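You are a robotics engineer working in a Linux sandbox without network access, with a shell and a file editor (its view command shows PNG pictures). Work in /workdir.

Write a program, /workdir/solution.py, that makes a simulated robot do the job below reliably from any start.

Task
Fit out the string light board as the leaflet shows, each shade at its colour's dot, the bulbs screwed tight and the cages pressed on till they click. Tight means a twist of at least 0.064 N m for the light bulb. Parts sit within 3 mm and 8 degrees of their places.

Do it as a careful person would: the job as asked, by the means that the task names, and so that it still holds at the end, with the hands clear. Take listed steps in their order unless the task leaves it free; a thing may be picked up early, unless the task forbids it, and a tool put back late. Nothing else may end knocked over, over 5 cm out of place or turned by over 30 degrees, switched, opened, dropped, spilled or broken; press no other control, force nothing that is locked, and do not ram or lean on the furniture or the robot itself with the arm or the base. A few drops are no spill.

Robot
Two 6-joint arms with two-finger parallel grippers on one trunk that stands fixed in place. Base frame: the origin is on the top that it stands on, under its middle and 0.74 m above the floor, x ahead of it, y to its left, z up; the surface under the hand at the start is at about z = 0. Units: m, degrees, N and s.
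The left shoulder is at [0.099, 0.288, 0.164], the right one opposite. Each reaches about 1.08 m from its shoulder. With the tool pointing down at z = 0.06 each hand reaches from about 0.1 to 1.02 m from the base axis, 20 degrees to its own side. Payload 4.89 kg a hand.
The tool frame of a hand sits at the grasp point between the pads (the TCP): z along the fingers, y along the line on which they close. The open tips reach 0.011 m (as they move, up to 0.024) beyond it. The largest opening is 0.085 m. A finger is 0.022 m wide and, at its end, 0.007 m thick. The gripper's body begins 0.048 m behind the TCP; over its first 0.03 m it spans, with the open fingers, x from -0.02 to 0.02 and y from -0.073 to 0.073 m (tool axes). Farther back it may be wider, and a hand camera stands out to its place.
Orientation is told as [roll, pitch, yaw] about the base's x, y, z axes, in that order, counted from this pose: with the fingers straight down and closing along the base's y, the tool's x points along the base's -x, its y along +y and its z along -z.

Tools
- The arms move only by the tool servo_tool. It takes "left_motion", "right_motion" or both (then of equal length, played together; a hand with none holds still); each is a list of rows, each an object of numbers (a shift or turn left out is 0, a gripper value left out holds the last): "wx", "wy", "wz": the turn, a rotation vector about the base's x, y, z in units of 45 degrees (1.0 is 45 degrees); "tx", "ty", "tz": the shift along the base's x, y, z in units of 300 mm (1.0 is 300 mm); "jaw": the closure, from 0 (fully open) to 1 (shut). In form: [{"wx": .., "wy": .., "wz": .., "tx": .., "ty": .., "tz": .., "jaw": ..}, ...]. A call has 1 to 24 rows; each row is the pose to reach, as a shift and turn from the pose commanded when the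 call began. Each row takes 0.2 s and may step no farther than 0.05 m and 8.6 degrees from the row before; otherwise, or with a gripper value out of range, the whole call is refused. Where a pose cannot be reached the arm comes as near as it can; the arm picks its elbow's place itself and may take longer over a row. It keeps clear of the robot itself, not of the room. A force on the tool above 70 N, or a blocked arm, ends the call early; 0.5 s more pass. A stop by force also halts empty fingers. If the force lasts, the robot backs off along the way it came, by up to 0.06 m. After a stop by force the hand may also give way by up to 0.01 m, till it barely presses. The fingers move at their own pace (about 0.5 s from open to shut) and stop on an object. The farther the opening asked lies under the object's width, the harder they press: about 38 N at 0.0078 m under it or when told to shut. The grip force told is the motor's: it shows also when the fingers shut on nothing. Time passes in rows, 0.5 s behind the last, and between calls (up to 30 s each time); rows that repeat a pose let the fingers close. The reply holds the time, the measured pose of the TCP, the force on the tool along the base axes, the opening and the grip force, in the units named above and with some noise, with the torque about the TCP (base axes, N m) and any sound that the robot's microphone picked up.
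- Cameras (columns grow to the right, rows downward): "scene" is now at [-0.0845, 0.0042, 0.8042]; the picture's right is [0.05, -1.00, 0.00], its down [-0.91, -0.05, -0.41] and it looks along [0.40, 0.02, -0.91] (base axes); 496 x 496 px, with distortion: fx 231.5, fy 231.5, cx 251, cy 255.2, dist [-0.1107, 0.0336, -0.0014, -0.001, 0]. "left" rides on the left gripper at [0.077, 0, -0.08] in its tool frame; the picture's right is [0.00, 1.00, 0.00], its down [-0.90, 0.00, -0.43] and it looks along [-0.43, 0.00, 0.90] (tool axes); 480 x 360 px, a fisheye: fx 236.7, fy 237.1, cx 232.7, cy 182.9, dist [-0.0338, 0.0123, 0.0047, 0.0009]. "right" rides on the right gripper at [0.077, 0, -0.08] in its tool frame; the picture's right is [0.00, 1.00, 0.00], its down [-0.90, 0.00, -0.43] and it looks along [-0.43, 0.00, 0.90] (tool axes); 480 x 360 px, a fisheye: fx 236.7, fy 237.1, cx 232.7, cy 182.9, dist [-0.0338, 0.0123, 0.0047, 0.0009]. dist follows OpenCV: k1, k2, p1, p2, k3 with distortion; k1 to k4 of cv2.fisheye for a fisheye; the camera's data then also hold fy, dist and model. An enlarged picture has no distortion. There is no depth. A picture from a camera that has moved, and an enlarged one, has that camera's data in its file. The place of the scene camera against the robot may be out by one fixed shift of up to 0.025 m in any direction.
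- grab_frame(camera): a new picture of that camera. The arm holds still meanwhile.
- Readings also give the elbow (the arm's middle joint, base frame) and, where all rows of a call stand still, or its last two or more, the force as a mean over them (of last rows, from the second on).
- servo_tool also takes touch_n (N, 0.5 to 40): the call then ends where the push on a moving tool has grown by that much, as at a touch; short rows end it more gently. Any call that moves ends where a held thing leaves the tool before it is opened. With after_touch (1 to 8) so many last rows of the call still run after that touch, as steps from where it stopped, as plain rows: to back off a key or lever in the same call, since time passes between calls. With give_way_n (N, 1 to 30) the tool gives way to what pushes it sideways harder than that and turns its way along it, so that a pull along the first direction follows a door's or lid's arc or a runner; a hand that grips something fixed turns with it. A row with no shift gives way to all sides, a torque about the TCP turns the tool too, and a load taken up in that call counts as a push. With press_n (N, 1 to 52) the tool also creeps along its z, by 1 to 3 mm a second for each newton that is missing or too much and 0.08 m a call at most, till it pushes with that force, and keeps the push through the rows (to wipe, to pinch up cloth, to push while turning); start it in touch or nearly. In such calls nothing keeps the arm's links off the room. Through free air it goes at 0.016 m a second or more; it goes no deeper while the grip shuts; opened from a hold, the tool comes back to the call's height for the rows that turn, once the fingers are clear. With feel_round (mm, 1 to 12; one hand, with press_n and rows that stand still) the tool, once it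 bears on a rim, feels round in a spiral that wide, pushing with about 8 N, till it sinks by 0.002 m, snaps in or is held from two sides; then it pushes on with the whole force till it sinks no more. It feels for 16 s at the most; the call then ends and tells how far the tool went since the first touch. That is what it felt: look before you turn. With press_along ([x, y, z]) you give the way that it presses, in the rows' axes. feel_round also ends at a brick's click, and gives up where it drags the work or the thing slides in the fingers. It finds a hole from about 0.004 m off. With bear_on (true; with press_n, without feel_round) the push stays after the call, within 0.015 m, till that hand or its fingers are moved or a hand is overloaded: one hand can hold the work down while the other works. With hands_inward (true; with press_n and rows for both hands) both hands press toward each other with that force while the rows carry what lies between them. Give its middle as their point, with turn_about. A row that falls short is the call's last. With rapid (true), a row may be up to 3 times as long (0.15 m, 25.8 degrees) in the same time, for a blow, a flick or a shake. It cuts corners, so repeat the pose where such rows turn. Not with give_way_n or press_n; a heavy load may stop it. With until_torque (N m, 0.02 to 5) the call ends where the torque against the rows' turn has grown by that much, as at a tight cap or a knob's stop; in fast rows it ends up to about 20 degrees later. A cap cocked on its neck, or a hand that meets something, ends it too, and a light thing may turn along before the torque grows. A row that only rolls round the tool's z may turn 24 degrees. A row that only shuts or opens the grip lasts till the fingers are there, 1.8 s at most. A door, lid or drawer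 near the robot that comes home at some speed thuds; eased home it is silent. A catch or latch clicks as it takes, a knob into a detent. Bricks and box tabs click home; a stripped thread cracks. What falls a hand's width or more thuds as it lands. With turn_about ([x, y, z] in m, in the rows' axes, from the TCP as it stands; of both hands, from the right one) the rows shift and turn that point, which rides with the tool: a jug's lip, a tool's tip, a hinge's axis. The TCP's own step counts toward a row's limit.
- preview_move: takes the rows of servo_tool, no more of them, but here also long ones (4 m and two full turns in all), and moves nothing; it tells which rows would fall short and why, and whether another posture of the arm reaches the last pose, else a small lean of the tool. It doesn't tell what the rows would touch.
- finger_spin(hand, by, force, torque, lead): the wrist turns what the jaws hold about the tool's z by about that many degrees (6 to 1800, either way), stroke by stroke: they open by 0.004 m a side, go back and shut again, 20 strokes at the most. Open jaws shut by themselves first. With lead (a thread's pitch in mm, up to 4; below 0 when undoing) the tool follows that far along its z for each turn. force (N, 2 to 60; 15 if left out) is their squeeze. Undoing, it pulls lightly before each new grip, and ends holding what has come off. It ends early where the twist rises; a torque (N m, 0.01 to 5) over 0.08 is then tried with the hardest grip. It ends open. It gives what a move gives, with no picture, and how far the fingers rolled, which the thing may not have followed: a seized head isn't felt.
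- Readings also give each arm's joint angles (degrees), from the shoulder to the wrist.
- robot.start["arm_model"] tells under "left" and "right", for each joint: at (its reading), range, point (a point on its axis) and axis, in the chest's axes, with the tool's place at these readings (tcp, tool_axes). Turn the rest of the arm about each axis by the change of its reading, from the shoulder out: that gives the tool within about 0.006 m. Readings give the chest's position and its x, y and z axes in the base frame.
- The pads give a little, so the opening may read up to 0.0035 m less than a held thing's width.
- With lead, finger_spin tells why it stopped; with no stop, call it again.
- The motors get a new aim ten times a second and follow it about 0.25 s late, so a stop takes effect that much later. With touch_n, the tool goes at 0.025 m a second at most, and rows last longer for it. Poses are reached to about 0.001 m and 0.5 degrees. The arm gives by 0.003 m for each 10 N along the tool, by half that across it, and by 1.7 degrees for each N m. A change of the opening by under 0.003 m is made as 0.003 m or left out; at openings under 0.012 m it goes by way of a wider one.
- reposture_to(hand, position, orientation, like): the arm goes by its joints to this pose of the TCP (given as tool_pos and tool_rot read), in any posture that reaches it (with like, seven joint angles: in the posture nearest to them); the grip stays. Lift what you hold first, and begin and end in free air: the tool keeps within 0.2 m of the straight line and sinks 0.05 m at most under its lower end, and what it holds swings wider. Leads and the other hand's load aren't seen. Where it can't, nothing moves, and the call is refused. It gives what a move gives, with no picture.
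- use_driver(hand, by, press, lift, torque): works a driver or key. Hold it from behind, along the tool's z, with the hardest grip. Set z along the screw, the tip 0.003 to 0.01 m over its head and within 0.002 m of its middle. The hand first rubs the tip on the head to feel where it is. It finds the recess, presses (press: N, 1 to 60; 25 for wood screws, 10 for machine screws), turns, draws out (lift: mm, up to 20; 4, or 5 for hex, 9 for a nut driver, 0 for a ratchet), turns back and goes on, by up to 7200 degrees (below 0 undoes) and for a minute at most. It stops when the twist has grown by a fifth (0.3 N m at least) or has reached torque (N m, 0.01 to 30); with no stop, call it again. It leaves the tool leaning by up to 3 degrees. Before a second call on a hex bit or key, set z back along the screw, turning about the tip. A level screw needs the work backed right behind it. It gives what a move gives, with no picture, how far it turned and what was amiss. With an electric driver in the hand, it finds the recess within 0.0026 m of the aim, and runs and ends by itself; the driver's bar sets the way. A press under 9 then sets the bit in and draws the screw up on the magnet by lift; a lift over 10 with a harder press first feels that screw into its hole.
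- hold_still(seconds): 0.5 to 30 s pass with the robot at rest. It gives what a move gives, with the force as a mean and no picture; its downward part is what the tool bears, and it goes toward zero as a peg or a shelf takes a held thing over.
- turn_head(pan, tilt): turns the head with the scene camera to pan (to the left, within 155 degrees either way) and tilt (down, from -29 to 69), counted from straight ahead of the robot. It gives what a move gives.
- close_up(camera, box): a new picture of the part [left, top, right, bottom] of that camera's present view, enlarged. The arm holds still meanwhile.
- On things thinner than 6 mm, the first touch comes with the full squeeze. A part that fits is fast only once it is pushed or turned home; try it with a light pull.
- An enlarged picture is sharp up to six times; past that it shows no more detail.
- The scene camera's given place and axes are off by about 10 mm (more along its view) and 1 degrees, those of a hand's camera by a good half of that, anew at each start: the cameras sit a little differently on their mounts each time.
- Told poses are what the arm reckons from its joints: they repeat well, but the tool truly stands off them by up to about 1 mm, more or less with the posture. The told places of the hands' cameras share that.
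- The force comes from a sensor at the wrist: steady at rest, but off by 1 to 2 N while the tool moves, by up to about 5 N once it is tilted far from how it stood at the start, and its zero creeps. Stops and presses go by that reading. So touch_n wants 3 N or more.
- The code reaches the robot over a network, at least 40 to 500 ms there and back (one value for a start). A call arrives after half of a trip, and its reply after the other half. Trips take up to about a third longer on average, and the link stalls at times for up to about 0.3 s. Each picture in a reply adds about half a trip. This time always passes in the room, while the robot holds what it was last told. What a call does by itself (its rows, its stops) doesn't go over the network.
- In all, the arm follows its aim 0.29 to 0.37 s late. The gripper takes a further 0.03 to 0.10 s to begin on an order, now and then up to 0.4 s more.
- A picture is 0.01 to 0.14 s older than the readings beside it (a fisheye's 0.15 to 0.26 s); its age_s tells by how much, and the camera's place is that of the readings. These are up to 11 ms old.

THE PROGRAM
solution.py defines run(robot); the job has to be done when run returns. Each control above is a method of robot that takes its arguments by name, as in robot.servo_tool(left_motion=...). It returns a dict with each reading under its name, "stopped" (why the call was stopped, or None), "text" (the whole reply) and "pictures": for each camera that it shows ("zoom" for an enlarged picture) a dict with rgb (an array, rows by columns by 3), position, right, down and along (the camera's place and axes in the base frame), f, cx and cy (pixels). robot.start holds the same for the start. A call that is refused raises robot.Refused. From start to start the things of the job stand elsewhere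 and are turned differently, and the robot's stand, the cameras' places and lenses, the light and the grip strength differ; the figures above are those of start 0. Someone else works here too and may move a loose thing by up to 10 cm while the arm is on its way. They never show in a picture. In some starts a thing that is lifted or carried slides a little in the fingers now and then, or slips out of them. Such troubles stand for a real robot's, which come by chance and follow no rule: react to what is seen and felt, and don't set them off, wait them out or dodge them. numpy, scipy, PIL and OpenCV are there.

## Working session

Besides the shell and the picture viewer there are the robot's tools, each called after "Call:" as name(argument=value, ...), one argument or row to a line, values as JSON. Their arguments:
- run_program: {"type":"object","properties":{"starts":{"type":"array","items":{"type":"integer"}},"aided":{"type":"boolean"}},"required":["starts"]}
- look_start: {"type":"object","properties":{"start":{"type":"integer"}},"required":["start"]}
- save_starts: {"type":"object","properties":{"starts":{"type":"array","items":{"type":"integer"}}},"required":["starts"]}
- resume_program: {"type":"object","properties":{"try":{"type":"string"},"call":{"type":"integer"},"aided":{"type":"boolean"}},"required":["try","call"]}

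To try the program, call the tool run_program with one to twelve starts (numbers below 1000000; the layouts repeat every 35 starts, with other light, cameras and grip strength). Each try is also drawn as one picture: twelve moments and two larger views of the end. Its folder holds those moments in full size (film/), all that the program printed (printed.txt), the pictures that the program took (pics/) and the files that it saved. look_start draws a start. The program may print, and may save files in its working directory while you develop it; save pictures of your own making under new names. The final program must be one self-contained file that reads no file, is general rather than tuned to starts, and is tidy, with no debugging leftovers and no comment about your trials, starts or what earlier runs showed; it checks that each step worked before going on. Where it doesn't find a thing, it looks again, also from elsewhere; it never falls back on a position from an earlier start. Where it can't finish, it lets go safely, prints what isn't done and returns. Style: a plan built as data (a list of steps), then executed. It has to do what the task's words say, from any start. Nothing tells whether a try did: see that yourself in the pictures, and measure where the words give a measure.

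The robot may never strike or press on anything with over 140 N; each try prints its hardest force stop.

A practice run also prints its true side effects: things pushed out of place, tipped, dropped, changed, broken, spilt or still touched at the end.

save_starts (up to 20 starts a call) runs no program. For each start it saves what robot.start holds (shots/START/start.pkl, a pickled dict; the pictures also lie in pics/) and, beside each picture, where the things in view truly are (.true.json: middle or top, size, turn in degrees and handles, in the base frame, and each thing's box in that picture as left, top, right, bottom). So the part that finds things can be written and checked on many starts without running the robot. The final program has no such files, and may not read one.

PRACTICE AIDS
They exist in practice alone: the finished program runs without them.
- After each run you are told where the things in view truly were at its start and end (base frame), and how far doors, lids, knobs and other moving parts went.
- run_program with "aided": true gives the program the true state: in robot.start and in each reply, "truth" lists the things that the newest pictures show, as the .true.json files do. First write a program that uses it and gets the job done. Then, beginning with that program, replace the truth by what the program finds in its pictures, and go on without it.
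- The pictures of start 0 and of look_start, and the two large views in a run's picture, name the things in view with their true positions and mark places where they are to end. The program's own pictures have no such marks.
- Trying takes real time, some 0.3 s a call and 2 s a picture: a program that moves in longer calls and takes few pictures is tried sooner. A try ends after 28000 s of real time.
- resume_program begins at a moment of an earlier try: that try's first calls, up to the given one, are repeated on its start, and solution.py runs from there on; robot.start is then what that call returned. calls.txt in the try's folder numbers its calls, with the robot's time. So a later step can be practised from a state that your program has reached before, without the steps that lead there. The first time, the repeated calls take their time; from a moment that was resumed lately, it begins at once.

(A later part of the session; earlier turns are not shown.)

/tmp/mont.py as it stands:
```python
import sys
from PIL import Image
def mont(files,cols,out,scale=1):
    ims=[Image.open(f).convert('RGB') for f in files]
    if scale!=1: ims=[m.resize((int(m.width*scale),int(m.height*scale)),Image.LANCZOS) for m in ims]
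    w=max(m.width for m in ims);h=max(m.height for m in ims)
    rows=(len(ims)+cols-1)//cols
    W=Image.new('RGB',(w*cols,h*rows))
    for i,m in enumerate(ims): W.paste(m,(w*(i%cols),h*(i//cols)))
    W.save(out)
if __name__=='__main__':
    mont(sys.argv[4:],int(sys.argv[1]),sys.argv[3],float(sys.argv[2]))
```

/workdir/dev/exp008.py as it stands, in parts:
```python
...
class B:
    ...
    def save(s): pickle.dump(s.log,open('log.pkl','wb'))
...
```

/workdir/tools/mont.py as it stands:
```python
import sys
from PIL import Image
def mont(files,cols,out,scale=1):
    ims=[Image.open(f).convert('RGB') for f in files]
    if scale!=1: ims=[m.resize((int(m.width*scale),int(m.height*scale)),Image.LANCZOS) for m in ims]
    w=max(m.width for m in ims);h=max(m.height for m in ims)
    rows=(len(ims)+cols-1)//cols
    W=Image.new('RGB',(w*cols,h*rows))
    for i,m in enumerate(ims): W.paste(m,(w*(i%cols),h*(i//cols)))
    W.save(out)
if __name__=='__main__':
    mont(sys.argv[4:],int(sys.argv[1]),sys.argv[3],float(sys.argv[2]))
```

Call:
resume_program(
  try="008_start0",
  call=105,
  aided=true,
)

```text
start 0: the program ran to its end; ended at 208 s after 43 calls; force stops 0; side effects: none; picture: runs/009_start0/film.png
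truly, at the start (base frame, m): light board middle [0.338, 0.057, 0.031], turned -91.0 degrees; sealing ring middle [0.199, 0.174, 0.004], turned -112.0 degrees; red shade middle [0.198, -0.208, 0.009], turned -7.0 degrees; sealing ring middle [0.103, 0.125, 0.004], turned 17.0 degrees; yellow shade middle [0.142, 0.256, 0.009], turned 106.0 degrees; sealing ring middle [0.233, 0.102, 0.004], turned -74.0 degrees; green shade middle [0.203, 0.369, 0.009], turned 36.0 degrees; sealing ring middle [0.103, 0.061, 0.004], turned -142.0 degrees; blue shade middle [0.218, -0.053, 0.009], turned 46.0 degrees; sealing ring middle [0.14, -0.003, 0.004], turned -78.0 degrees; pink shade middle [0.292, 0.47, 0.009], turned -51.0 degrees; light bulb middle [0.441, 0.149, 0.044], turned -92.0 degrees; bulb cage middle [0.315, 0.335, 0.038], turned -90.0 degrees; light bulb middle [0.439, 0.091, 0.044], turned -92.0 degrees; bulb cage middle [0.457, 0.383, 0.025], turned 37.0 degrees; light bulb middle [0.437, 0.033, 0.044], turned -92.0 degrees
truly, at the end (base frame, m): light board middle [0.339, 0.055, 0.031], turned -92.0 degrees; sealing ring middle [0.199, 0.174, 0.004], turned -113.0 degrees; red shade middle [0.198, -0.208, 0.009], turned -7.0 degrees; sealing ring middle [0.103, 0.125, 0.004], turned 17.0 degrees; yellow shade middle [0.142, 0.256, 0.009], turned 106.0 degrees; sealing ring middle [0.337, -0.009, 0.049], turned -72.0 degrees; green shade middle [0.203, 0.369, 0.009], turned 36.0 degrees; sealing ring middle [0.103, 0.061, 0.004], turned -142.0 degrees; blue shade middle [0.336, -0.01, 0.062], turned 44.0 degrees; sealing ring middle [0.341, 0.144, 0.058], turned -162.0 degrees; pink shade middle [0.292, 0.47, 0.009], turned -51.0 degrees; light bulb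 middle [0.441, 0.149, 0.044], turned -92.0 degrees; bulb cage middle [0.336, -0.01, 0.095], turned -86.0 degrees; light bulb middle [0.439, 0.091, 0.044], turned -92.0 degrees; bulb cage middle [0.457, 0.383, 0.025], turned 37.0 degrees; light bulb middle [0.337, -0.009, 0.08], turned -33.0 degrees
```

```bash
cd /workdir; cut -c1-260 runs/009_start0/log.txt; python3 tools/mont.py 4 0.8 /tmp/m.png $(ls runs/009_start0/pics/*zoom*.png | tail -7)
```

```text
move right [ 0.4 -0.1  0.3] -> [0.3996, -0.1001, 0.301] [0.1, -0.2, -0.9] F [0.2, 0.2, 0.3] T [-0.04, 0.04, -0.02] w 0.0497 0.0  [] t 162.1
move right [ 0.4  -0.45  0.3 ] -> [0.3992, -0.4491, 0.3004] [0.2, -0.3, -0.8] F [-0.1, 0.4, 0.8] T [-0.08, 0.04, -0.02] w 0.0497 0.1  [] t 164.4
move left [0.4 0.4 0.3] -> [0.3995, 0.3992, 0.2996] [0.4, 0.2, -0.1] F [0.3, 0.2, 0.0] T [-0.04, 0.02, 0.03] w 0.0851 0.1  [] t 166.1
move left [0.315  0.3345 0.19  ] -> [0.315, 0.3347, 0.1895] [0.3, 0.1, -0.1] F [-0.3, 0.0, 0.1] T [0.03, -0.06, 0.03] w 0.0724 0.2  [] t 167.6
move left [0.315  0.3345 0.13  ] -> [0.3148, 0.3349, 0.1305] [0.2, 0.2, -0.1] F [-0.4, 0.3, 0.3] T [-0.04, -0.08, 0.03] w 0.0724 0.0  [] t 168.7
   TRUTH [('light board', [0.339, 0.055, 0.031], 0, -92.0), ('blue shade', [0.336, -0.009, 0.062], 0, 45.0), ('light bulb', [0.337, -0.009, 0.08], 0, -33.0)]
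move left [0.315  0.3345 0.06  ] -> [0.3153, 0.3348, 0.0604] [0.2, 0.2, -0.1] F [-0.2, -0.1, -0.2] T [0.03, -0.04, 0.03] w 0.0724 0.1  [] t 171.8
move left [0.315  0.3345 0.06  ] -> [0.3153, 0.3348, 0.0605] [0.2, 0.1, -0.1] F [-0.3, -0.3, -0.2] T [0.07, -0.07, 0.02] w 0.0508 22.1  [] t 173.5
   TRUTH [('light board', [0.339, 0.055, 0.031], 0, -92.0), ('blue shade', [0.336, -0.009, 0.062], 0, 45.0), ('light bulb', [0.337, -0.009, 0.08], 0, -33.0)]
move left [0.315  0.3345 0.19  ] -> [0.3148, 0.3347, 0.1903] [0.2, 0.2, -0.1] F [-0.1, 0.5, -0.5] T [-0.06, -0.04, 0.01] w 0.0508 21.6  [] t 176.7
move left [ 0.3365 -0.0077  0.19  ] -> [0.3362, -0.0076, 0.19] [0.3, 0.0, -0.1] F [0.2, 0.6, -0.9] T [-0.07, 0.01, 0.02] w 0.0508 21.8  [] t 179.8
   TRUTH [('light board', [0.339, 0.055, 0.031], 0, -92.0), ('blue shade', [0.336, -0.009, 0.062], 0, 45.0), ('bulb cage', [0.335, -0.008, 0.168], 0, -86.0), ('light bulb', [0.337, -0.009, 0.08], 0, -33.0)]
move left [ 0.3365 -0.0077  0.145 ] -> [0.3362, -0.0076, 0.1446] [0.0, 0.1, -0.1] F [-0.1, -0.1, -0.1] T [0.02, -0.05, 0.03] w 0.0508 21.9  [] t 182.8
   TRUTH [('light board', [0.339, 0.055, 0.031], 0, -92.0), ('blue shade', [0.336, -0.009, 0.062], 0, 45.0), ('bulb cage', [0.335, -0.009, 0.123], 0, -86.0), ('light bulb', [0.337, -0.009, 0.08], 0, -33.0)]
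move left [ 0.3365 -0.0077  0.1   ] -> [0.3364, -0.0081, 0.118] [-0.2, 0.1, -0.1] F [-0.3, -0.2, 1.2] T [0.02, -0.09, 0.02] w 0.0508 22.0 stopped in row 8 (left hand): the force on the tool changed by as much [] t 186.3
   TRUTH [('light board', [0.339, 0.055, 0.031], 0, -92.0), ('blue shade', [0.336, -0.009, 0.062], 0, 45.0), ('bulb cage', [0.335, -0.009, 0.096], 0, -86.0), ('light bulb', [0.337, -0.009, 0.08], 0, -33.0)]
move left [ 0.3364 -0.0081  0.117 ] -> [0.3364, -0.008, 0.118] [-0.1, 0.0, -0.1] F [-0.8, 0.2, 2.6] T [0.06, -0.12, 0.03] w 0.0508 21.8  [] t 188.6
move left [ 0.3364 -0.0081  0.116 ] -> [0.3366, -0.0076, 0.1179] [-0.3, 0.0, -0.1] F [-0.5, -1.0, 4.6] T [0.02, -0.04, 0.02] w 0.0508 21.9  [] t 189.4
move left [ 0.3364 -0.0081  0.115 ] -> [0.3367, -0.0077, 0.1178] [-0.1, 0.1, -0.1] F [-1.3, 0.7, 7.7] T [0.08, -0.07, 0.02] w 0.0508 21.9  [] t 190.4
move left [ 0.3364 -0.0081  0.114 ] -> [0.3366, -0.008, 0.1178] [0.0, -0.1, -0.1] F [0.2, 1.3, 9.7] T [0.13, -0.1, 0.01] w 0.0508 21.6  [] t 191.3
move left [ 0.3364 -0.0081  0.113 ] -> [0.3368, -0.0082, 0.1177] [-0.1, 0.0, -0.1] F [-1.7, 1.7, 12.7] T [0.1, -0.02, 0.02] w 0.0508 22.2  [] t 192.2
move left [ 0.3364 -0.0081  0.112 ] -> [0.3368, -0.0081, 0.1177] [-0.2, -0.1, -0.1] F [-0.6, 0.2, 14.1] T [0.09, -0.06, 0.02] w 0.0508 21.9  [] t 193.1
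move left [ 0.3364 -0.0081  0.111 ] -> [0.3368, -0.0081, 0.1176] [-0.3, -0.1, -0.1] F [-0.7, 0.5, 16.8] T [0.07, -0.04, 0.02] w 0.0508 21.9  [] t 194.0
move left [ 0.3364 -0.0081  0.11  ] -> [0.3369, -0.0082, 0.1165] [-0.2, -0.1, -0.1] F [-1.4, 0.9, 17.2] T [0.14, -0.04, 0.02] w 0.0508 22.0  ['heard: snap'] t 194.9
move left [ 0.3364 -0.0081  0.109 ] -> [0.3371, -0.0083, 0.1164] [-0.2, 0.0, -0.1] F [-3.4, 0.5, 19.2] T [0.12, 0.07, 0.02] w 0.0508 22.2  [] t 195.9
move left [ 0.3364 -0.0081  0.108 ] -> [0.3371, -0.0084, 0.1163] [-0.2, -0.1, -0.1] F [-2.1, 1.2, 21.6] T [0.12, 0.0, 0.02] w 0.0508 22.0  [] t 196.8
move left [ 0.3364 -0.0081  0.107 ] -> [0.3372, -0.0085, 0.1162] [-0.3, -0.2, -0.1] F [-1.9, 1.4, 23.8] T [0.14, 0.03, 0.02] w 0.0508 23.2  [] t 197.7
move left [ 0.3364 -0.0081  0.106 ] -> [0.3372, -0.0086, 0.1161] [-0.3, -0.2, -0.1] F [-2.1, 1.8, 23.7] T [0.12, -0.01, 0.02] w 0.0508 21.8  [] t 198.6
move left [ 0.3364 -0.0081  0.105 ] -> [0.3373, -0.0087, 0.1157] [-0.2, -0.2, -0.1] F [-2.4, 2.2, 26.0] T [0.17, 0.03, 0.02] w 0.0508 22.8  [] t 199.5
move left [ 0.3364 -0.0081  0.104 ] -> [0.3375, -0.0087, 0.1154] [-0.2, -0.2, -0.1] F [-3.0, 2.5, 28.6] T [0.21, 0.01, 0.02] w 0.0508 22.2  [] t 200.4
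move left [ 0.3364 -0.0081  0.103 ] -> [0.3376, -0.0088, 0.1153] [-0.2, -0.2, -0.1] F [-3.4, 2.8, 31.3] T [0.23, 0.01, 0.02] w 0.0508 22.8  [] t 201.3
move left [ 0.3364 -0.0081  0.102 ] -> [0.3377, -0.0086, 0.1093] [-0.3, -0.2, 0.0] F [-0.2, 1.0, 18.6] T [0.05, 0.03, 0.06] w 0.0504 22.7  [] t 202.2
   TRUTH [('light board', [0.339, 0.055, 0.031], 0, -92.0), ('blue shade', [0.336, -0.01, 0.061], 0, 44.0), ('bulb cage', [0.336, -0.01, 0.095], 0, -86.0), ('light bulb', [0.337, -0.009, 0.08], 0, -33.0)]
move left [ 0.3364 -0.0081  0.102 ] -> [0.3376, -0.0086, 0.1095] [-0.3, -0.2, -0.1] F [-0.1, 0.1, -0.2] T [-0.01, -0.04, 0.03] w 0.0679 0.1  [] t 205.5
move left [ 0.3365 -0.0077  0.19  ] -> [0.3362, -0.0073, 0.1897] [-0.1, 0.1, -0.1] F [-0.4, 0.1, -0.7] T [0.0, -0.07, 0.02] w 0.0679 0.0  [] t 206.6
   TRUTH [('light board', [0.339, 0.055, 0.031], 0, -92.0), ('blue shade', [0.336, -0.01, 0.062], 0, 44.0), ('bulb cage', [0.336, -0.01, 0.095], 0, -86.0), ('light bulb', [0.337, -0.009, 0.08], 0, -33.0)]
```

View /tmp/m.png

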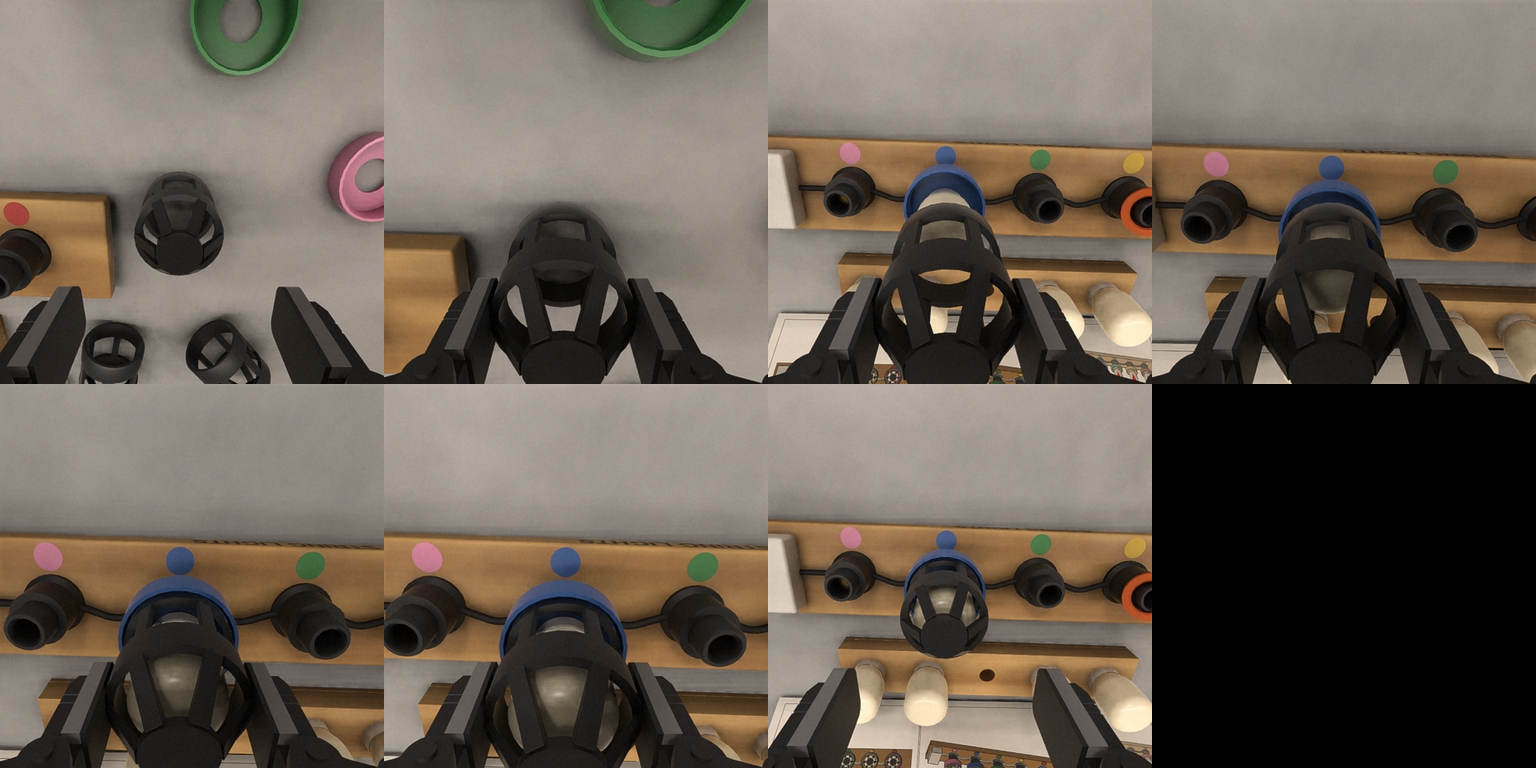

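```bash
cd /workdir; grep -n "out of reach" runs/008_start0/log.txt | cut -c1-420 | head -3; grep -n -A3 "TXT" runs/008_start0/log.txt | cut -c1-330 | sed -n '22,60p' | grep -v '^--' | head -20; python3 - <<'EOF'
import pickle,numpy as np,json,glob
np.set_printoptions(precision=4,suppress=True,linewidth=170)
S=pickle.load(open('shots/0/start.pkl','rb'))
print(S.keys())
for h in('left','right'):
    m=S['arm_model'][h]; print(h,m.keys() if isinstance(m,dict) else type(m))
    print(m)
sz={}
for s in range(20):
    S=pickle.load(open(f'shots/{s}/start.pkl','rb'))
    print(s,S['chest position'],S['chest axes'][0],S['left_tool_pos'],S['left_tool_rot'],S['right_tool_pos'],S['right_tool_rot'],S['head pan, tilt'])
    for f in glob.glob(f'shots/{s}/pics/*.true.json'):
        T=json.load(open(f))
        for t in (T if isinstance(T,list) else T['things']): sz.setdefault(t['name'].split()[-1],set()).add(tuple(t['size']))
print(sz)
L=pickle.load(open('runs/009_start0/log.pkl','rb'))
for t,r in L:
    if 'snap' in r['text']: print({k:v for k,v in r.items() if k not in('truth','pictures','text')})
EOF
```

```text
64:   TXT ['t: 101.1', 'right_tool_pos: [0.3369, -0.0079, 0.1081]', 'right_tool_rot: [-0.2, 0.1, -135.1]', 'right_wrist_force: [-0.7, 3.4, 0.0]', 'right_wrist_torque: [-0.06, -0.23, -0.01]', 'right_grip_width: 0.0367', 'right_gripper_force: 17.6', 'right hand out of reach, approached as far as the arm can: row 13 (row 13: joint 6 at its end (1 is at the shoulder); short by 0.001 m and 15.0 degrees)']
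85:   TXT ['t: 136.6', 'right_tool_pos: [0.3371, -0.0092, 0.1021]', 'right_tool_rot: [-0.3, 0.2, 32.8]', 'right_wrist_force: [0.2, 0.6, 1.1]', 'right_wrist_torque: [-0.07, 0.05, 0.01]', 'right_grip_width: 0.0367', 'right_gripper_force: 18.0']
86:   TXT ['t: 137.7', 'right_tool_pos: [0.3371, -0.0092, 0.1021]', 'right_tool_rot: [-0.3, 0.2, 28.8]', 'right_wrist_force: [0.2, 0.8, 1.0]', 'right_wrist_torque: [-0.1, 0.05, 0.02]', 'right_grip_width: 0.0367', 'right_gripper_force: 18.2']
87:   TXT ['t: 138.9', 'right_tool_pos: [0.3371, -0.0092, 0.102]', 'right_tool_rot: [-0.3, 0.2, 24.8]', 'right_wrist_force: [0.1, 0.8, 0.6]', 'right_wrist_torque: [-0.1, 0.04, 0.02]', 'right_grip_width: 0.0367', 'right_gripper_force: 18.5']
88:   TXT ['t: 140.0', 'right_tool_pos: [0.3371, -0.0092, 0.102]', 'right_tool_rot: [-0.3, 0.2, 21.0]', 'right_wrist_force: [-0.1, 0.4, 0.6]', 'right_wrist_torque: [-0.05, 0.0, 0.0]', 'right_grip_width: 0.0367', 'right_gripper_force: 18.6']
89:   TXT ['t: 141.1', 'right_tool_pos: [0.3371, -0.0092, 0.102]', 'right_tool_rot: [-0.3, 0.2, 16.9]', 'right_wrist_force: [0.6, 0.4, 0.6]', 'right_wrist_torque: [-0.05, 0.1, 0.02]', 'right_grip_width: 0.0367', 'right_gripper_force: 17.6']
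90:   TXT ['t: 142.2', 'right_tool_pos: [0.3371, -0.0092, 0.1019]', 'right_tool_rot: [-0.3, 0.2, 12.8]', 'right_wrist_force: [0.4, 0.2, 1.5]', 'right_wrist_torque: [-0.02, 0.06, 0.03]', 'right_grip_width: 0.0367', 'right_gripper_force: 18.6']
91:   TXT ['t: 143.3', 'right_tool_pos: [0.3371, -0.0091, 0.1019]', 'right_tool_rot: [-0.3, 0.2, 9.1]', 'right_wrist_force: [-0.4, 0.6, 0.4]', 'right_wrist_torque: [-0.07, -0.04, 0.0]', 'right_grip_width: 0.0367', 'right_gripper_force: 18.2']
92:   TXT ['t: 144.4', 'right_tool_pos: [0.3371, -0.0091, 0.1019]', 'right_tool_rot: [-0.3, 0.2, 5.0]', 'right_wrist_force: [0.1, 0.5, 0.4]', 'right_wrist_torque: [-0.07, 0.01, 0.02]', 'right_grip_width: 0.0367', 'right_gripper_force: 18.3']
93:   TXT ['t: 145.6', 'right_tool_pos: [0.3371, -0.0091, 0.1018]', 'right_tool_rot: [-0.3, 0.2, 0.8]', 'right_wrist_force: [0.5, 1.1, 0.8]', 'right_wrist_torque: [-0.13, 0.08, 0.01]', 'right_grip_width: 0.0367', 'right_gripper_force: 18.7']
94:   TXT ['t: 146.7', 'right_tool_pos: [0.3371, -0.0091, 0.1018]', 'right_tool_rot: [-0.3, 0.2, -3.1]', 'right_wrist_force: [0.5, 0.0, 0.6]', 'right_wrist_torque: [0.0, 0.06, 0.01]', 'right_grip_width: 0.0367', 'right_gripper_force: 17.9']
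95:   TXT ['t: 147.9', 'right_tool_pos: [0.3371, -0.0091, 0.1018]', 'right_tool_rot: [-0.3, 0.2, -7.2]', 'right_wrist_force: [0.2, 0.7, 1.2]', 'right_wrist_torque: [-0.1, 0.03, 0.05]', 'right_grip_width: 0.0367', 'right_gripper_force: 18.3']
96:   TXT ['t: 149.8', 'right_tool_pos: [0.3371, -0.0091, 0.1017]', 'right_tool_rot: [-0.3, 0.2, -11.1]', 'right_wrist_force: [0.6, 0.4, 0.5]', 'right_wrist_torque: [-0.02, 0.07, 0.06]', 'right_grip_width: 0.0367', 'right_gripper_force: 18.4']
97:   TXT ['t: 150.9', 'right_tool_pos: [0.3369, -0.0091, 0.1017]', 'right_tool_rot: [-0.3, 0.2, -15.2]', 'right_wrist_force: [-0.3, 0.1, 0.9]', 'right_wrist_torque: [-0.01, -0.02, 0.08]', 'right_grip_width: 0.0367', 'right_gripper_force: 18.0']
98:   TXT ['t: 152.0', 'right_tool_pos: [0.3372, -0.0091, 0.1017]', 'right_tool_rot: [-0.3, 0.3, -19.2]', 'right_wrist_force: [-1.9, -0.3, 0.9]', 'right_wrist_torque: [0.03, 0.01, 0.08]', 'right_grip_width: 0.0367', 'right_gripper_force: 18.1']
99:   TXT ['t: 153.1', 'right_tool_pos: [0.3371, -0.0091, 0.1017]', 'right_tool_rot: [-0.3, 0.3, -23.2]', 'right_wrist_force: [0.2, 0.0, 0.4]', 'right_wrist_torque: [0.02, 0.1, 0.12]', 'right_grip_width: 0.0367', 'right_gripper_force: 18.0']
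100:   TXT ['t: 154.3', 'right_tool_pos: [0.3376, -0.0092, 0.1017]', 'right_tool_rot: [-0.4, 0.3, -27.0]', 'right_wrist_force: [-1.7, -0.6, 0.2]', 'right_wrist_torque: [-0.03, 0.02, 0.1]', 'right_grip_width: 0.0367', 'right_gripper_force: 18.3']
101:   TXT ['t: 155.4', 'right_tool_pos: [0.337, -0.0093, 0.1014]', 'right_tool_rot: [-0.3, 0.2, -30.3]', 'right_wrist_force: [-0.7, 0.7, 1.3]', 'right_wrist_torque: [-0.1, 0.06, 0.37]', 'right_grip_width: 0.0367', 'right_gripper_force: 18.5']
102-zoom [133, 128, 337, 332] 1.83 times; it has an f, cx and cy of its own
103-   TRUTH [('light bulb', [0.337, -0.009, 0.08], 0, -33.0)]
104-move right [ 0.337  -0.0093  0.1014] -> [0.3372, -0.0092, 0.1017] [-0.3, 0.2, -31.4] F [0.5, 0.8, 1.1] T [-0.11, 0.08, -0.01] w 0.0497 0.1  [] t 157.7
dict_keys(['stopped', 'text', 't', 'left_tool_pos', 'left_tool_rot', 'left_wrist_force', 'left_wrist_torque', 'left_grip_width', 'left_gripper_force', 'left_joint angles', 'left_elbow', 'right_tool_pos', 'right_tool_rot', 'right_wrist_force', 'right_wrist_torque', 'right_grip_width', 'right_gripper_force', 'right_joint angles', 'right_elbow', 'chest position', 'chest axes', 'head pan, tilt', 'pictures', 'arm_model'])
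left dict_keys(['at', 'range', 'point', 'axis', 'slides', 'tcp', 'tool_axes'])
{'at': [-16.3, -4.18, 0.0, 107.8, 103.55, 90.14, -16.38], 'range': [[-170.0, 170.0], [-95.0, 112.0], [0.0, 0.0], [2.0, 164.0], [-66.0, 273.0], [-170.0, 170.0], [-175.0, 175.0]], 'point': [[0.06, 0.42, 0.0], [0.0987, 0.2875, 0.0], [0.0987, 0.2875, 0.0], [0.0322, 0.4046, 0.4239], [0.3979, 0.5115, 0.3316], [0.4336, 0.3896, 0.3316], [0.5294, 0.4179, 0.2315]], 'axis': [[0.0, 0.0, -1.0], [-0.2806, 0.9598, 0.0], [0.0, 0.0, 0.0], [-0.2806, 0.9598, 0.0], [0.2806, -0.9598, 0.0], [0.9598, 0.2806, -0.0012], [0.0018, -0.0021, 1.0]], 'slides': [False, False, False, False, False, False, False], 'tcp': [0.5291, 0.4182, 0.0895], 'tool_axes': [[-1.0, 0.0015, 0.0018], [0.0015, 1.0, 0.0021], [-0.0018, 0.0021, -1.0]]}
right dict_keys(['at', 'range', 'point', 'axis', 'slides', 'tcp', 'tool_axes'])
{'at': [18.56, 9.87, 0.0, 88.34, 98.28, 89.95, 18.59], 'range': [[-170.0, 170.0], [-95.0, 112.0], [0.0, 0.0], [2.0, 164.0], [-66.0, 273.0], [-170.0, 170.0], [-175.0, 175.0]], 'point': [[0.06, -0.42, 0.0], [0.0161, -0.2892, 0.0], [0.0161, -0.2892, 0.0], [0.1268, -0.3902, 0.4187], [0.4946, -0.2667, 0.3628], [0.4542, -0.1463, 0.3628], [0.5491, -0.1143, 0.2629]], 'axis': [[0.0, 0.0, 1.0], [-0.3183, 0.948, 0.0], [0.0, 0.0, 0.0], [-0.3183, 0.948, 0.0], [0.3183, -0.948, 0.0], [-0.948, -0.3183, -0.0014], [0.001, 0.0012, -1.0]], 'slides': [False, False, False, False, False, False, False], 'tcp': [0.5492, -0.1142, 0.1209], 'tool_axes': [[-1.0, 0.0006, -0.001], [0.0006, 1.0, 0.0012], [0.001, 0.0012, -1.0]]}
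0 [-0.0, -0.0002, 0.164] [1.0, -0.0002, 0.0] [0.529, 0.418, 0.2534] [0.1, 0.1, -0.1] [0.5492, -0.1144, 0.2849] [0.1, -0.1, 0.0] [3.2, 66.1]
1 [-0.0, 0.0001, 0.1641] [1.0, -0.0002, 0.0] [0.646, 0.0675, 0.2884] [0.0, 0.0, 0.0] [0.494, -0.557, 0.3433] [0.0, -0.2, -0.1] [-12.6, 63.5]
2 [-0.0, 0.0001, 0.1639] [1.0, -0.0002, 0.0] [0.5335, 0.1734, 0.282] [0.0, -0.1, 0.0] [0.5439, -0.2503, 0.2832] [0.0, 0.0, 0.0] [-7.9, 64.9]
3 [-0.0001, 0.0, 0.164] [1.0, -0.0002, 0.0] [0.5938, 0.0577, 0.3019] [0.1, -0.1, -0.2] [0.5899, -0.5141, 0.2466] [0.0, 0.0, 0.0] [-14.1, 68.8]
4 [-0.0, -0.0, 0.164] [1.0, -0.0002, 0.0] [0.5182, 0.2147, 0.3229] [0.0, 0.0, 0.0] [0.5575, -0.2229, 0.3302] [0.0, 0.0, 0.0] [-3.0, 67.0]
5 [0.0, -0.0001, 0.1641] [1.0, -0.0002, 0.0] [0.53, 0.1838, 0.3437] [0.0, 0.0, 0.0] [0.6614, -0.3923, 0.2677] [-0.1, 0.0, 0.0] [-6.9, 63.5]
6 [0.0001, -0.0, 0.1639] [1.0, 0.0, 0.0] [0.6296, 0.4932, 0.3163] [0.0, 0.0, 0.0] [0.5412, -0.1484, 0.3463] [0.1, 0.0, -0.4] [8.9, 62.3]
7 [0.0, 0.0, 0.1641] [1.0, 0.0, 0.0] [0.5496, 0.1123, 0.3199] [0.0, 0.0, 0.0] [0.4966, -0.261, 0.349] [0.0, 0.0, 0.0] [-6.4, 60.6]
8 [-0.0001, 0.0, 0.164] [1.0, -0.0002, 0.0] [0.5799, 0.1623, 0.2541] [0.0, 0.0, 0.0] [0.4831, -0.2849, 0.3108] [0.0, 0.0, 0.0] [1.2, 65.9]
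9 [0.0002, 0.0, 0.1641] [1.0, -0.0002, 0.0] [0.5098, 0.2344, 0.3173] [0.0, 0.0, 0.0] [0.526, -0.1958, 0.3397] [0.0, 0.0, 0.0] [-1.1, 64.8]
10 [-0.0001, -0.0003, 0.1638] [1.0, -0.0002, 0.0] [0.6239, 0.3146, 0.3382] [0.0, 0.1, 0.0] [0.5123, -0.2268, 0.2563] [-0.1, 0.1, 0.1] [2.4, 68.6]
11 [0.0002, 0.0001, 0.1641] [1.0, -0.0002, 0.0] [0.5565, 0.2334, 0.2549] [0.0, 0.1, 0.0] [0.5232, -0.3076, 0.3372] [0.0, 0.0, -0.1] [-4.4, 60.4]
12 [0.0001, -0.0001, 0.1639] [1.0, -0.0002, 0.0] [0.5447, 0.2489, 0.2944] [0.0, 0.0, 0.0] [0.5426, -0.2872, 0.3341] [0.0, 0.0, -0.1] [-5.8, 62.2]
13 [0.0, -0.0001, 0.1641] [1.0, -0.0002, 0.0] [0.4658, 0.0926, 0.3528] [0.0, 0.0, 0.0] [0.5002, -0.2539, 0.3026] [0.0, 0.0, 0.0] [-3.3, 61.0]
14 [-0.0001, -0.0001, 0.1638] [1.0, 0.0, 0.0] [0.5995, 0.0909, 0.3062] [0.0, 0.0, 0.0] [0.499, -0.4359, 0.2957] [0.0, 0.0, -0.1] [-10.0, 67.9]
15 [-0.0, -0.0, 0.1642] [1.0, -0.0002, 0.0] [0.6024, 0.3929, 0.3155] [-0.1, 0.0, 0.0] [0.5361, -0.1653, 0.306] [0.1, -0.1, 0.0] [3.6, 63.0]
16 [0.0001, 0.0, 0.164] [1.0, -0.0002, 0.0] [0.6427, 0.3603, 0.3256] [0.0, 0.0, 0.0] [0.5377, -0.1601, 0.2703] [0.0, 0.0, 0.0] [6.3, 68.8]
17 [-0.0001, 0.0, 0.164] [1.0, -0.0002, 0.0] [0.5257, 0.1962, 0.3488] [0.0, 0.0, 0.0] [0.6236, -0.2485, 0.3063] [-0.1, 0.0, 0.0] [-6.9, 65.2]
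18 [-0.0001, -0.0, 0.1641] [1.0, -0.0002, 0.0] [0.6109, 0.5142, 0.309] [0.0, 0.0, -0.1] [0.5563, -0.0706, 0.2747] [0.1, 0.0, 0.0] [5.2, 64.3]
19 [0.0001, 0.0001, 0.1642] [1.0, -0.0002, 0.0] [0.5346, 0.1701, 0.3244] [0.0, 0.0, 0.0] [0.5884, -0.3747, 0.3097] [-0.1, 0.0, 0.1] [-3.8, 64.2]
{'board': {(0.46, 0.08, 0.061)}, 'ring': {(0.036, 0.036, 0.008)}, 'shade': {(0.058, 0.058, 0.017)}, 'bulb': {(0.037, 0.037, 0.074)}, 'cage': {(0.051, 0.051, 0.076)}}
{'stopped': None, 't': 194.9, 'left_tool_pos': [0.3369, -0.0082, 0.1165], 'left_tool_rot': [-0.2, -0.1, -0.1], 'left_wrist_force': [-1.4, 0.9, 17.2], 'left_wrist_torque': [0.14, -0.04, 0.02], 'left_grip_width': 0.0508, 'left_gripper_force': 22.0, 'left_joint angles': [41.8, 9.5, 0.0, 115.5, 125.2, 89.9, 41.8], 'left_elbow': [0.108, 0.3679, 0.583], 'right_tool_pos': [0.3995, -0.4497, 0.3004], 'right_tool_rot': [-0.1, -0.3, -0.9], 'right_wrist_force': [-0.1, 0.7, 0.7], 'right_wrist_torque': [-0.12, 0.04, -0.02], 'right_grip_width': 0.0497, 'right_gripper_force': 0.0, 'right_joint angles': [-28.1, -25.0, 0.0, 116.1, 91.3, 90.0, -27.3], 'right_elbow': [-0.0948, -0.329, 0.5489], "left joints allow a turn about the tool's z of": [210.0, -130.0], 'chest position': [-0.0, -0.0002, 0.164], 'chest axes': [[1.0, 0.0, 0.0002], [0.0, 1.0, 0.0], [-0.0002, 0.0, 1.0]], 'head pan, tilt': [3.2, 66.1], 'heard': 'snap'}
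```

```bash
cd /workdir; python3 - <<'EOF'
import pickle,numpy as np
L=pickle.load(open('runs/008_start0/log.pkl','rb'))
for t,r in L:
    for l in r['text'].split('\n'):
        if 'reach' in l: print(r['t'],r['right_tool_pos'],r['right_joint angles'],r['right_elbow'],l[:400])
print([k for k in L[5][1].keys()])
for t,r in L:
    if 'reach' in r['text']: print(list(r.keys())[-3:]); break
for t,r in L:
    if r['stopped']: print(r['stopped'])
L=pickle.load(open('runs/008_start2/log.pkl','rb'))
for t,r in L:
    if t in('grab','zoom'):
        c=list(r['pictures'].values())[0]; print({k:v for k,v in c.items() if k!='rgb'}, list(r.keys()), r['text'][:200]); break
for t,r in L:
    if t in('zoom',):
        c=list(r['pictures'].values())[0]; print({k:v for k,v in c.items() if k!='rgb'}, list(r.keys()), r['text'][:200]); break
EOF
python3 tools/mont.py 5 0.64 /tmp/m.png $(for s in $(seq 0 19); do ls shots/$s/pics/*left.png; done)
```

```text
101.1 [0.3369, -0.0079, 0.1081] [40.4, 8.5, 0.0, 118.2, 126.8, 89.8, 175.4] [0.103, -0.374, 0.5839] right hand out of reach, approached as far as the arm can: row 13 (row 13: joint 6 at its end (1 is at the shoulder); short by 0.001 m and 15.0 degrees)
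164.0 [0.315, 0.3347, 0.1616] [61.7, 44.6, 0.0, 54.6, 99.2, 90.3, 62.5] [0.1949, -0.1541, 0.4669] right hand out of reach, approached as far as the arm can: row 2 (row 2: the arm would meet the other arm; short by 0.031 m and 0.0 degrees)
166.2 [0.315, 0.3347, 0.1617] [61.7, 44.6, 0.0, 54.6, 99.2, 90.3, 62.5] [0.1949, -0.1541, 0.4669] right hand out of reach, approached as far as the arm can: row 1 (row 1: the arm would meet the other arm; short by 0.015 m and 0.0 degrees)
['stopped', 'text', 't', 'left_tool_pos', 'left_tool_rot', 'left_wrist_force', 'left_mean force', 'left_wrist_torque', 'left_grip_width', 'left_gripper_force', 'left_joint angles', 'left_elbow', 'right_tool_pos', 'right_tool_rot', 'right_wrist_force', 'right_mean force', 'right_wrist_torque', 'right_grip_width', 'right_gripper_force', 'right_joint angles', 'right_elbow', "right joints allow a turn about the tool's z of", 'chest position', 'chest axes', 'head pan, tilt', 'truth', 'pictures']
['head pan, tilt', 'truth', 'pictures']
stopped in row 9 (right hand): the force on the tool changed by as much as was asked; the commanded pose now lies on the row's line, as far along as the tool got
stopped in row 6 (right hand): the force on the tool changed by as much as was asked; the commanded pose now lies on the row's line, as far along as the tool got
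stopped in row 8 (right hand): the force on the tool changed by as much as was asked; the commanded pose now lies on the row's line, as far along as the tool got
stopped in row 7 (right hand): the force on the tool changed by as much as was asked; the commanded pose now lies on the row's line, as far along as the tool got
{'position': array([0.3725, 0.1   , 0.38  ]), 'right': array([ 5.e-04,  1.e+00, -9.e-04]), 'down': array([ 9.018e-01, -1.000e-04,  4.322e-01]), 'along': array([ 0.4322, -0.0011, -0.9018]), 'f': 236.7, 'cx': 232.7, 'cy': 182.9, 'fy': 237.1, 'dist': array([-0.0338,  0.0123,  0.0047,  0.0009]), 'model': 'fisheye', 'age_s': 0.223} ['stopped', 'text', 'taken', 'truth', 'pictures'] taken
{'position': array([0.4308, 0.1672, 0.2198]), 'right': array([ 0.8675,  0.4975, -0.0012]), 'down': array([ 0.4497, -0.783 ,  0.4297]), 'along': array([ 0.2128, -0.3732, -0.903 ]), 'f': 876.1, 'cx': 236.6, 'cy': 317.4, 'age_s': 0.226} ['stopped', 'text', '3.70 times; it has an f, cx and cy of its own', 'truth', 'pictures', 'tool'] 3.70 times; it has an f, cx and cy of its own
```

View /tmp/m.png

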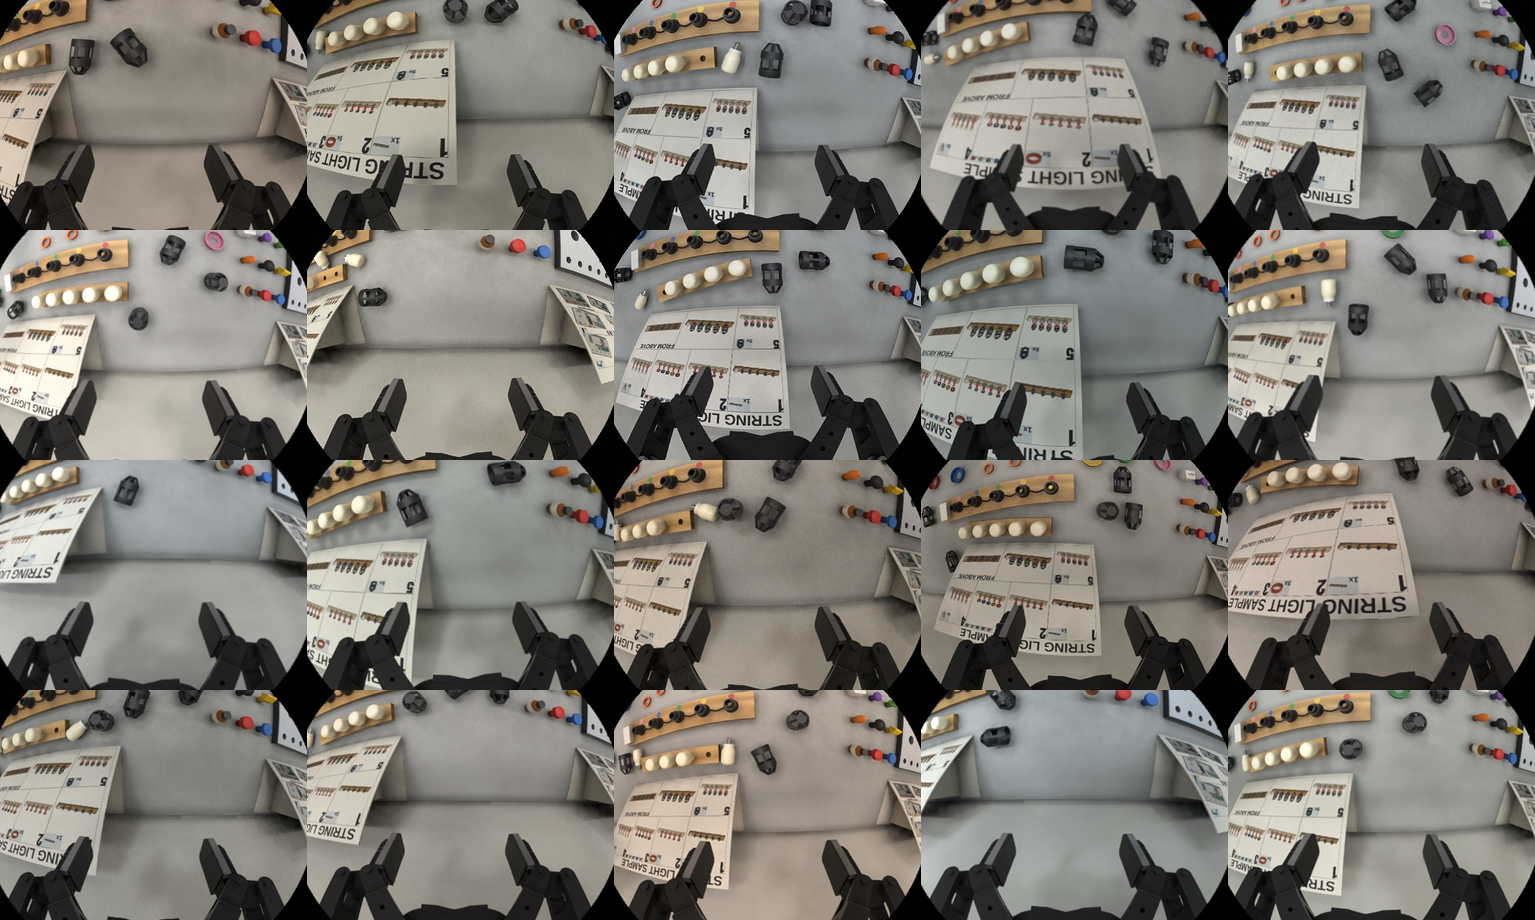

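```bash
cd /workdir; python3 - <<'EOF'
import pickle,numpy as np
from PIL import Image,ImageDraw
L=pickle.load(open('runs/008_start2/log.pkl','rb'))
V=[list(r['pictures'].values())[0] for t,r in L if t in('grab','zoom')]
W=Image.new('RGB',(1920,1440))
for k,i in enumerate((0,5,13,14)):
    im=Image.fromarray((255*(V[i]['rgb']/255.)**0.7).astype(np.uint8)).resize((960,720),Image.BICUBIC); D=ImageDraw.Draw(im)
    for v in range(0,480,40): D.line([(2*v,0),(2*v,8)],fill='red'); D.text((2*v+2,8),str(v),fill='red')
    for v in range(0,360,40): D.line([(0,2*v),(8,2*v)],fill='red'); D.text((8,2*v),str(v),fill='red')
    W.paste(im,(960*(k%2),720*(k//2)))
W.save('/tmp/m.png')
EOF
```

```text
(no output)
```

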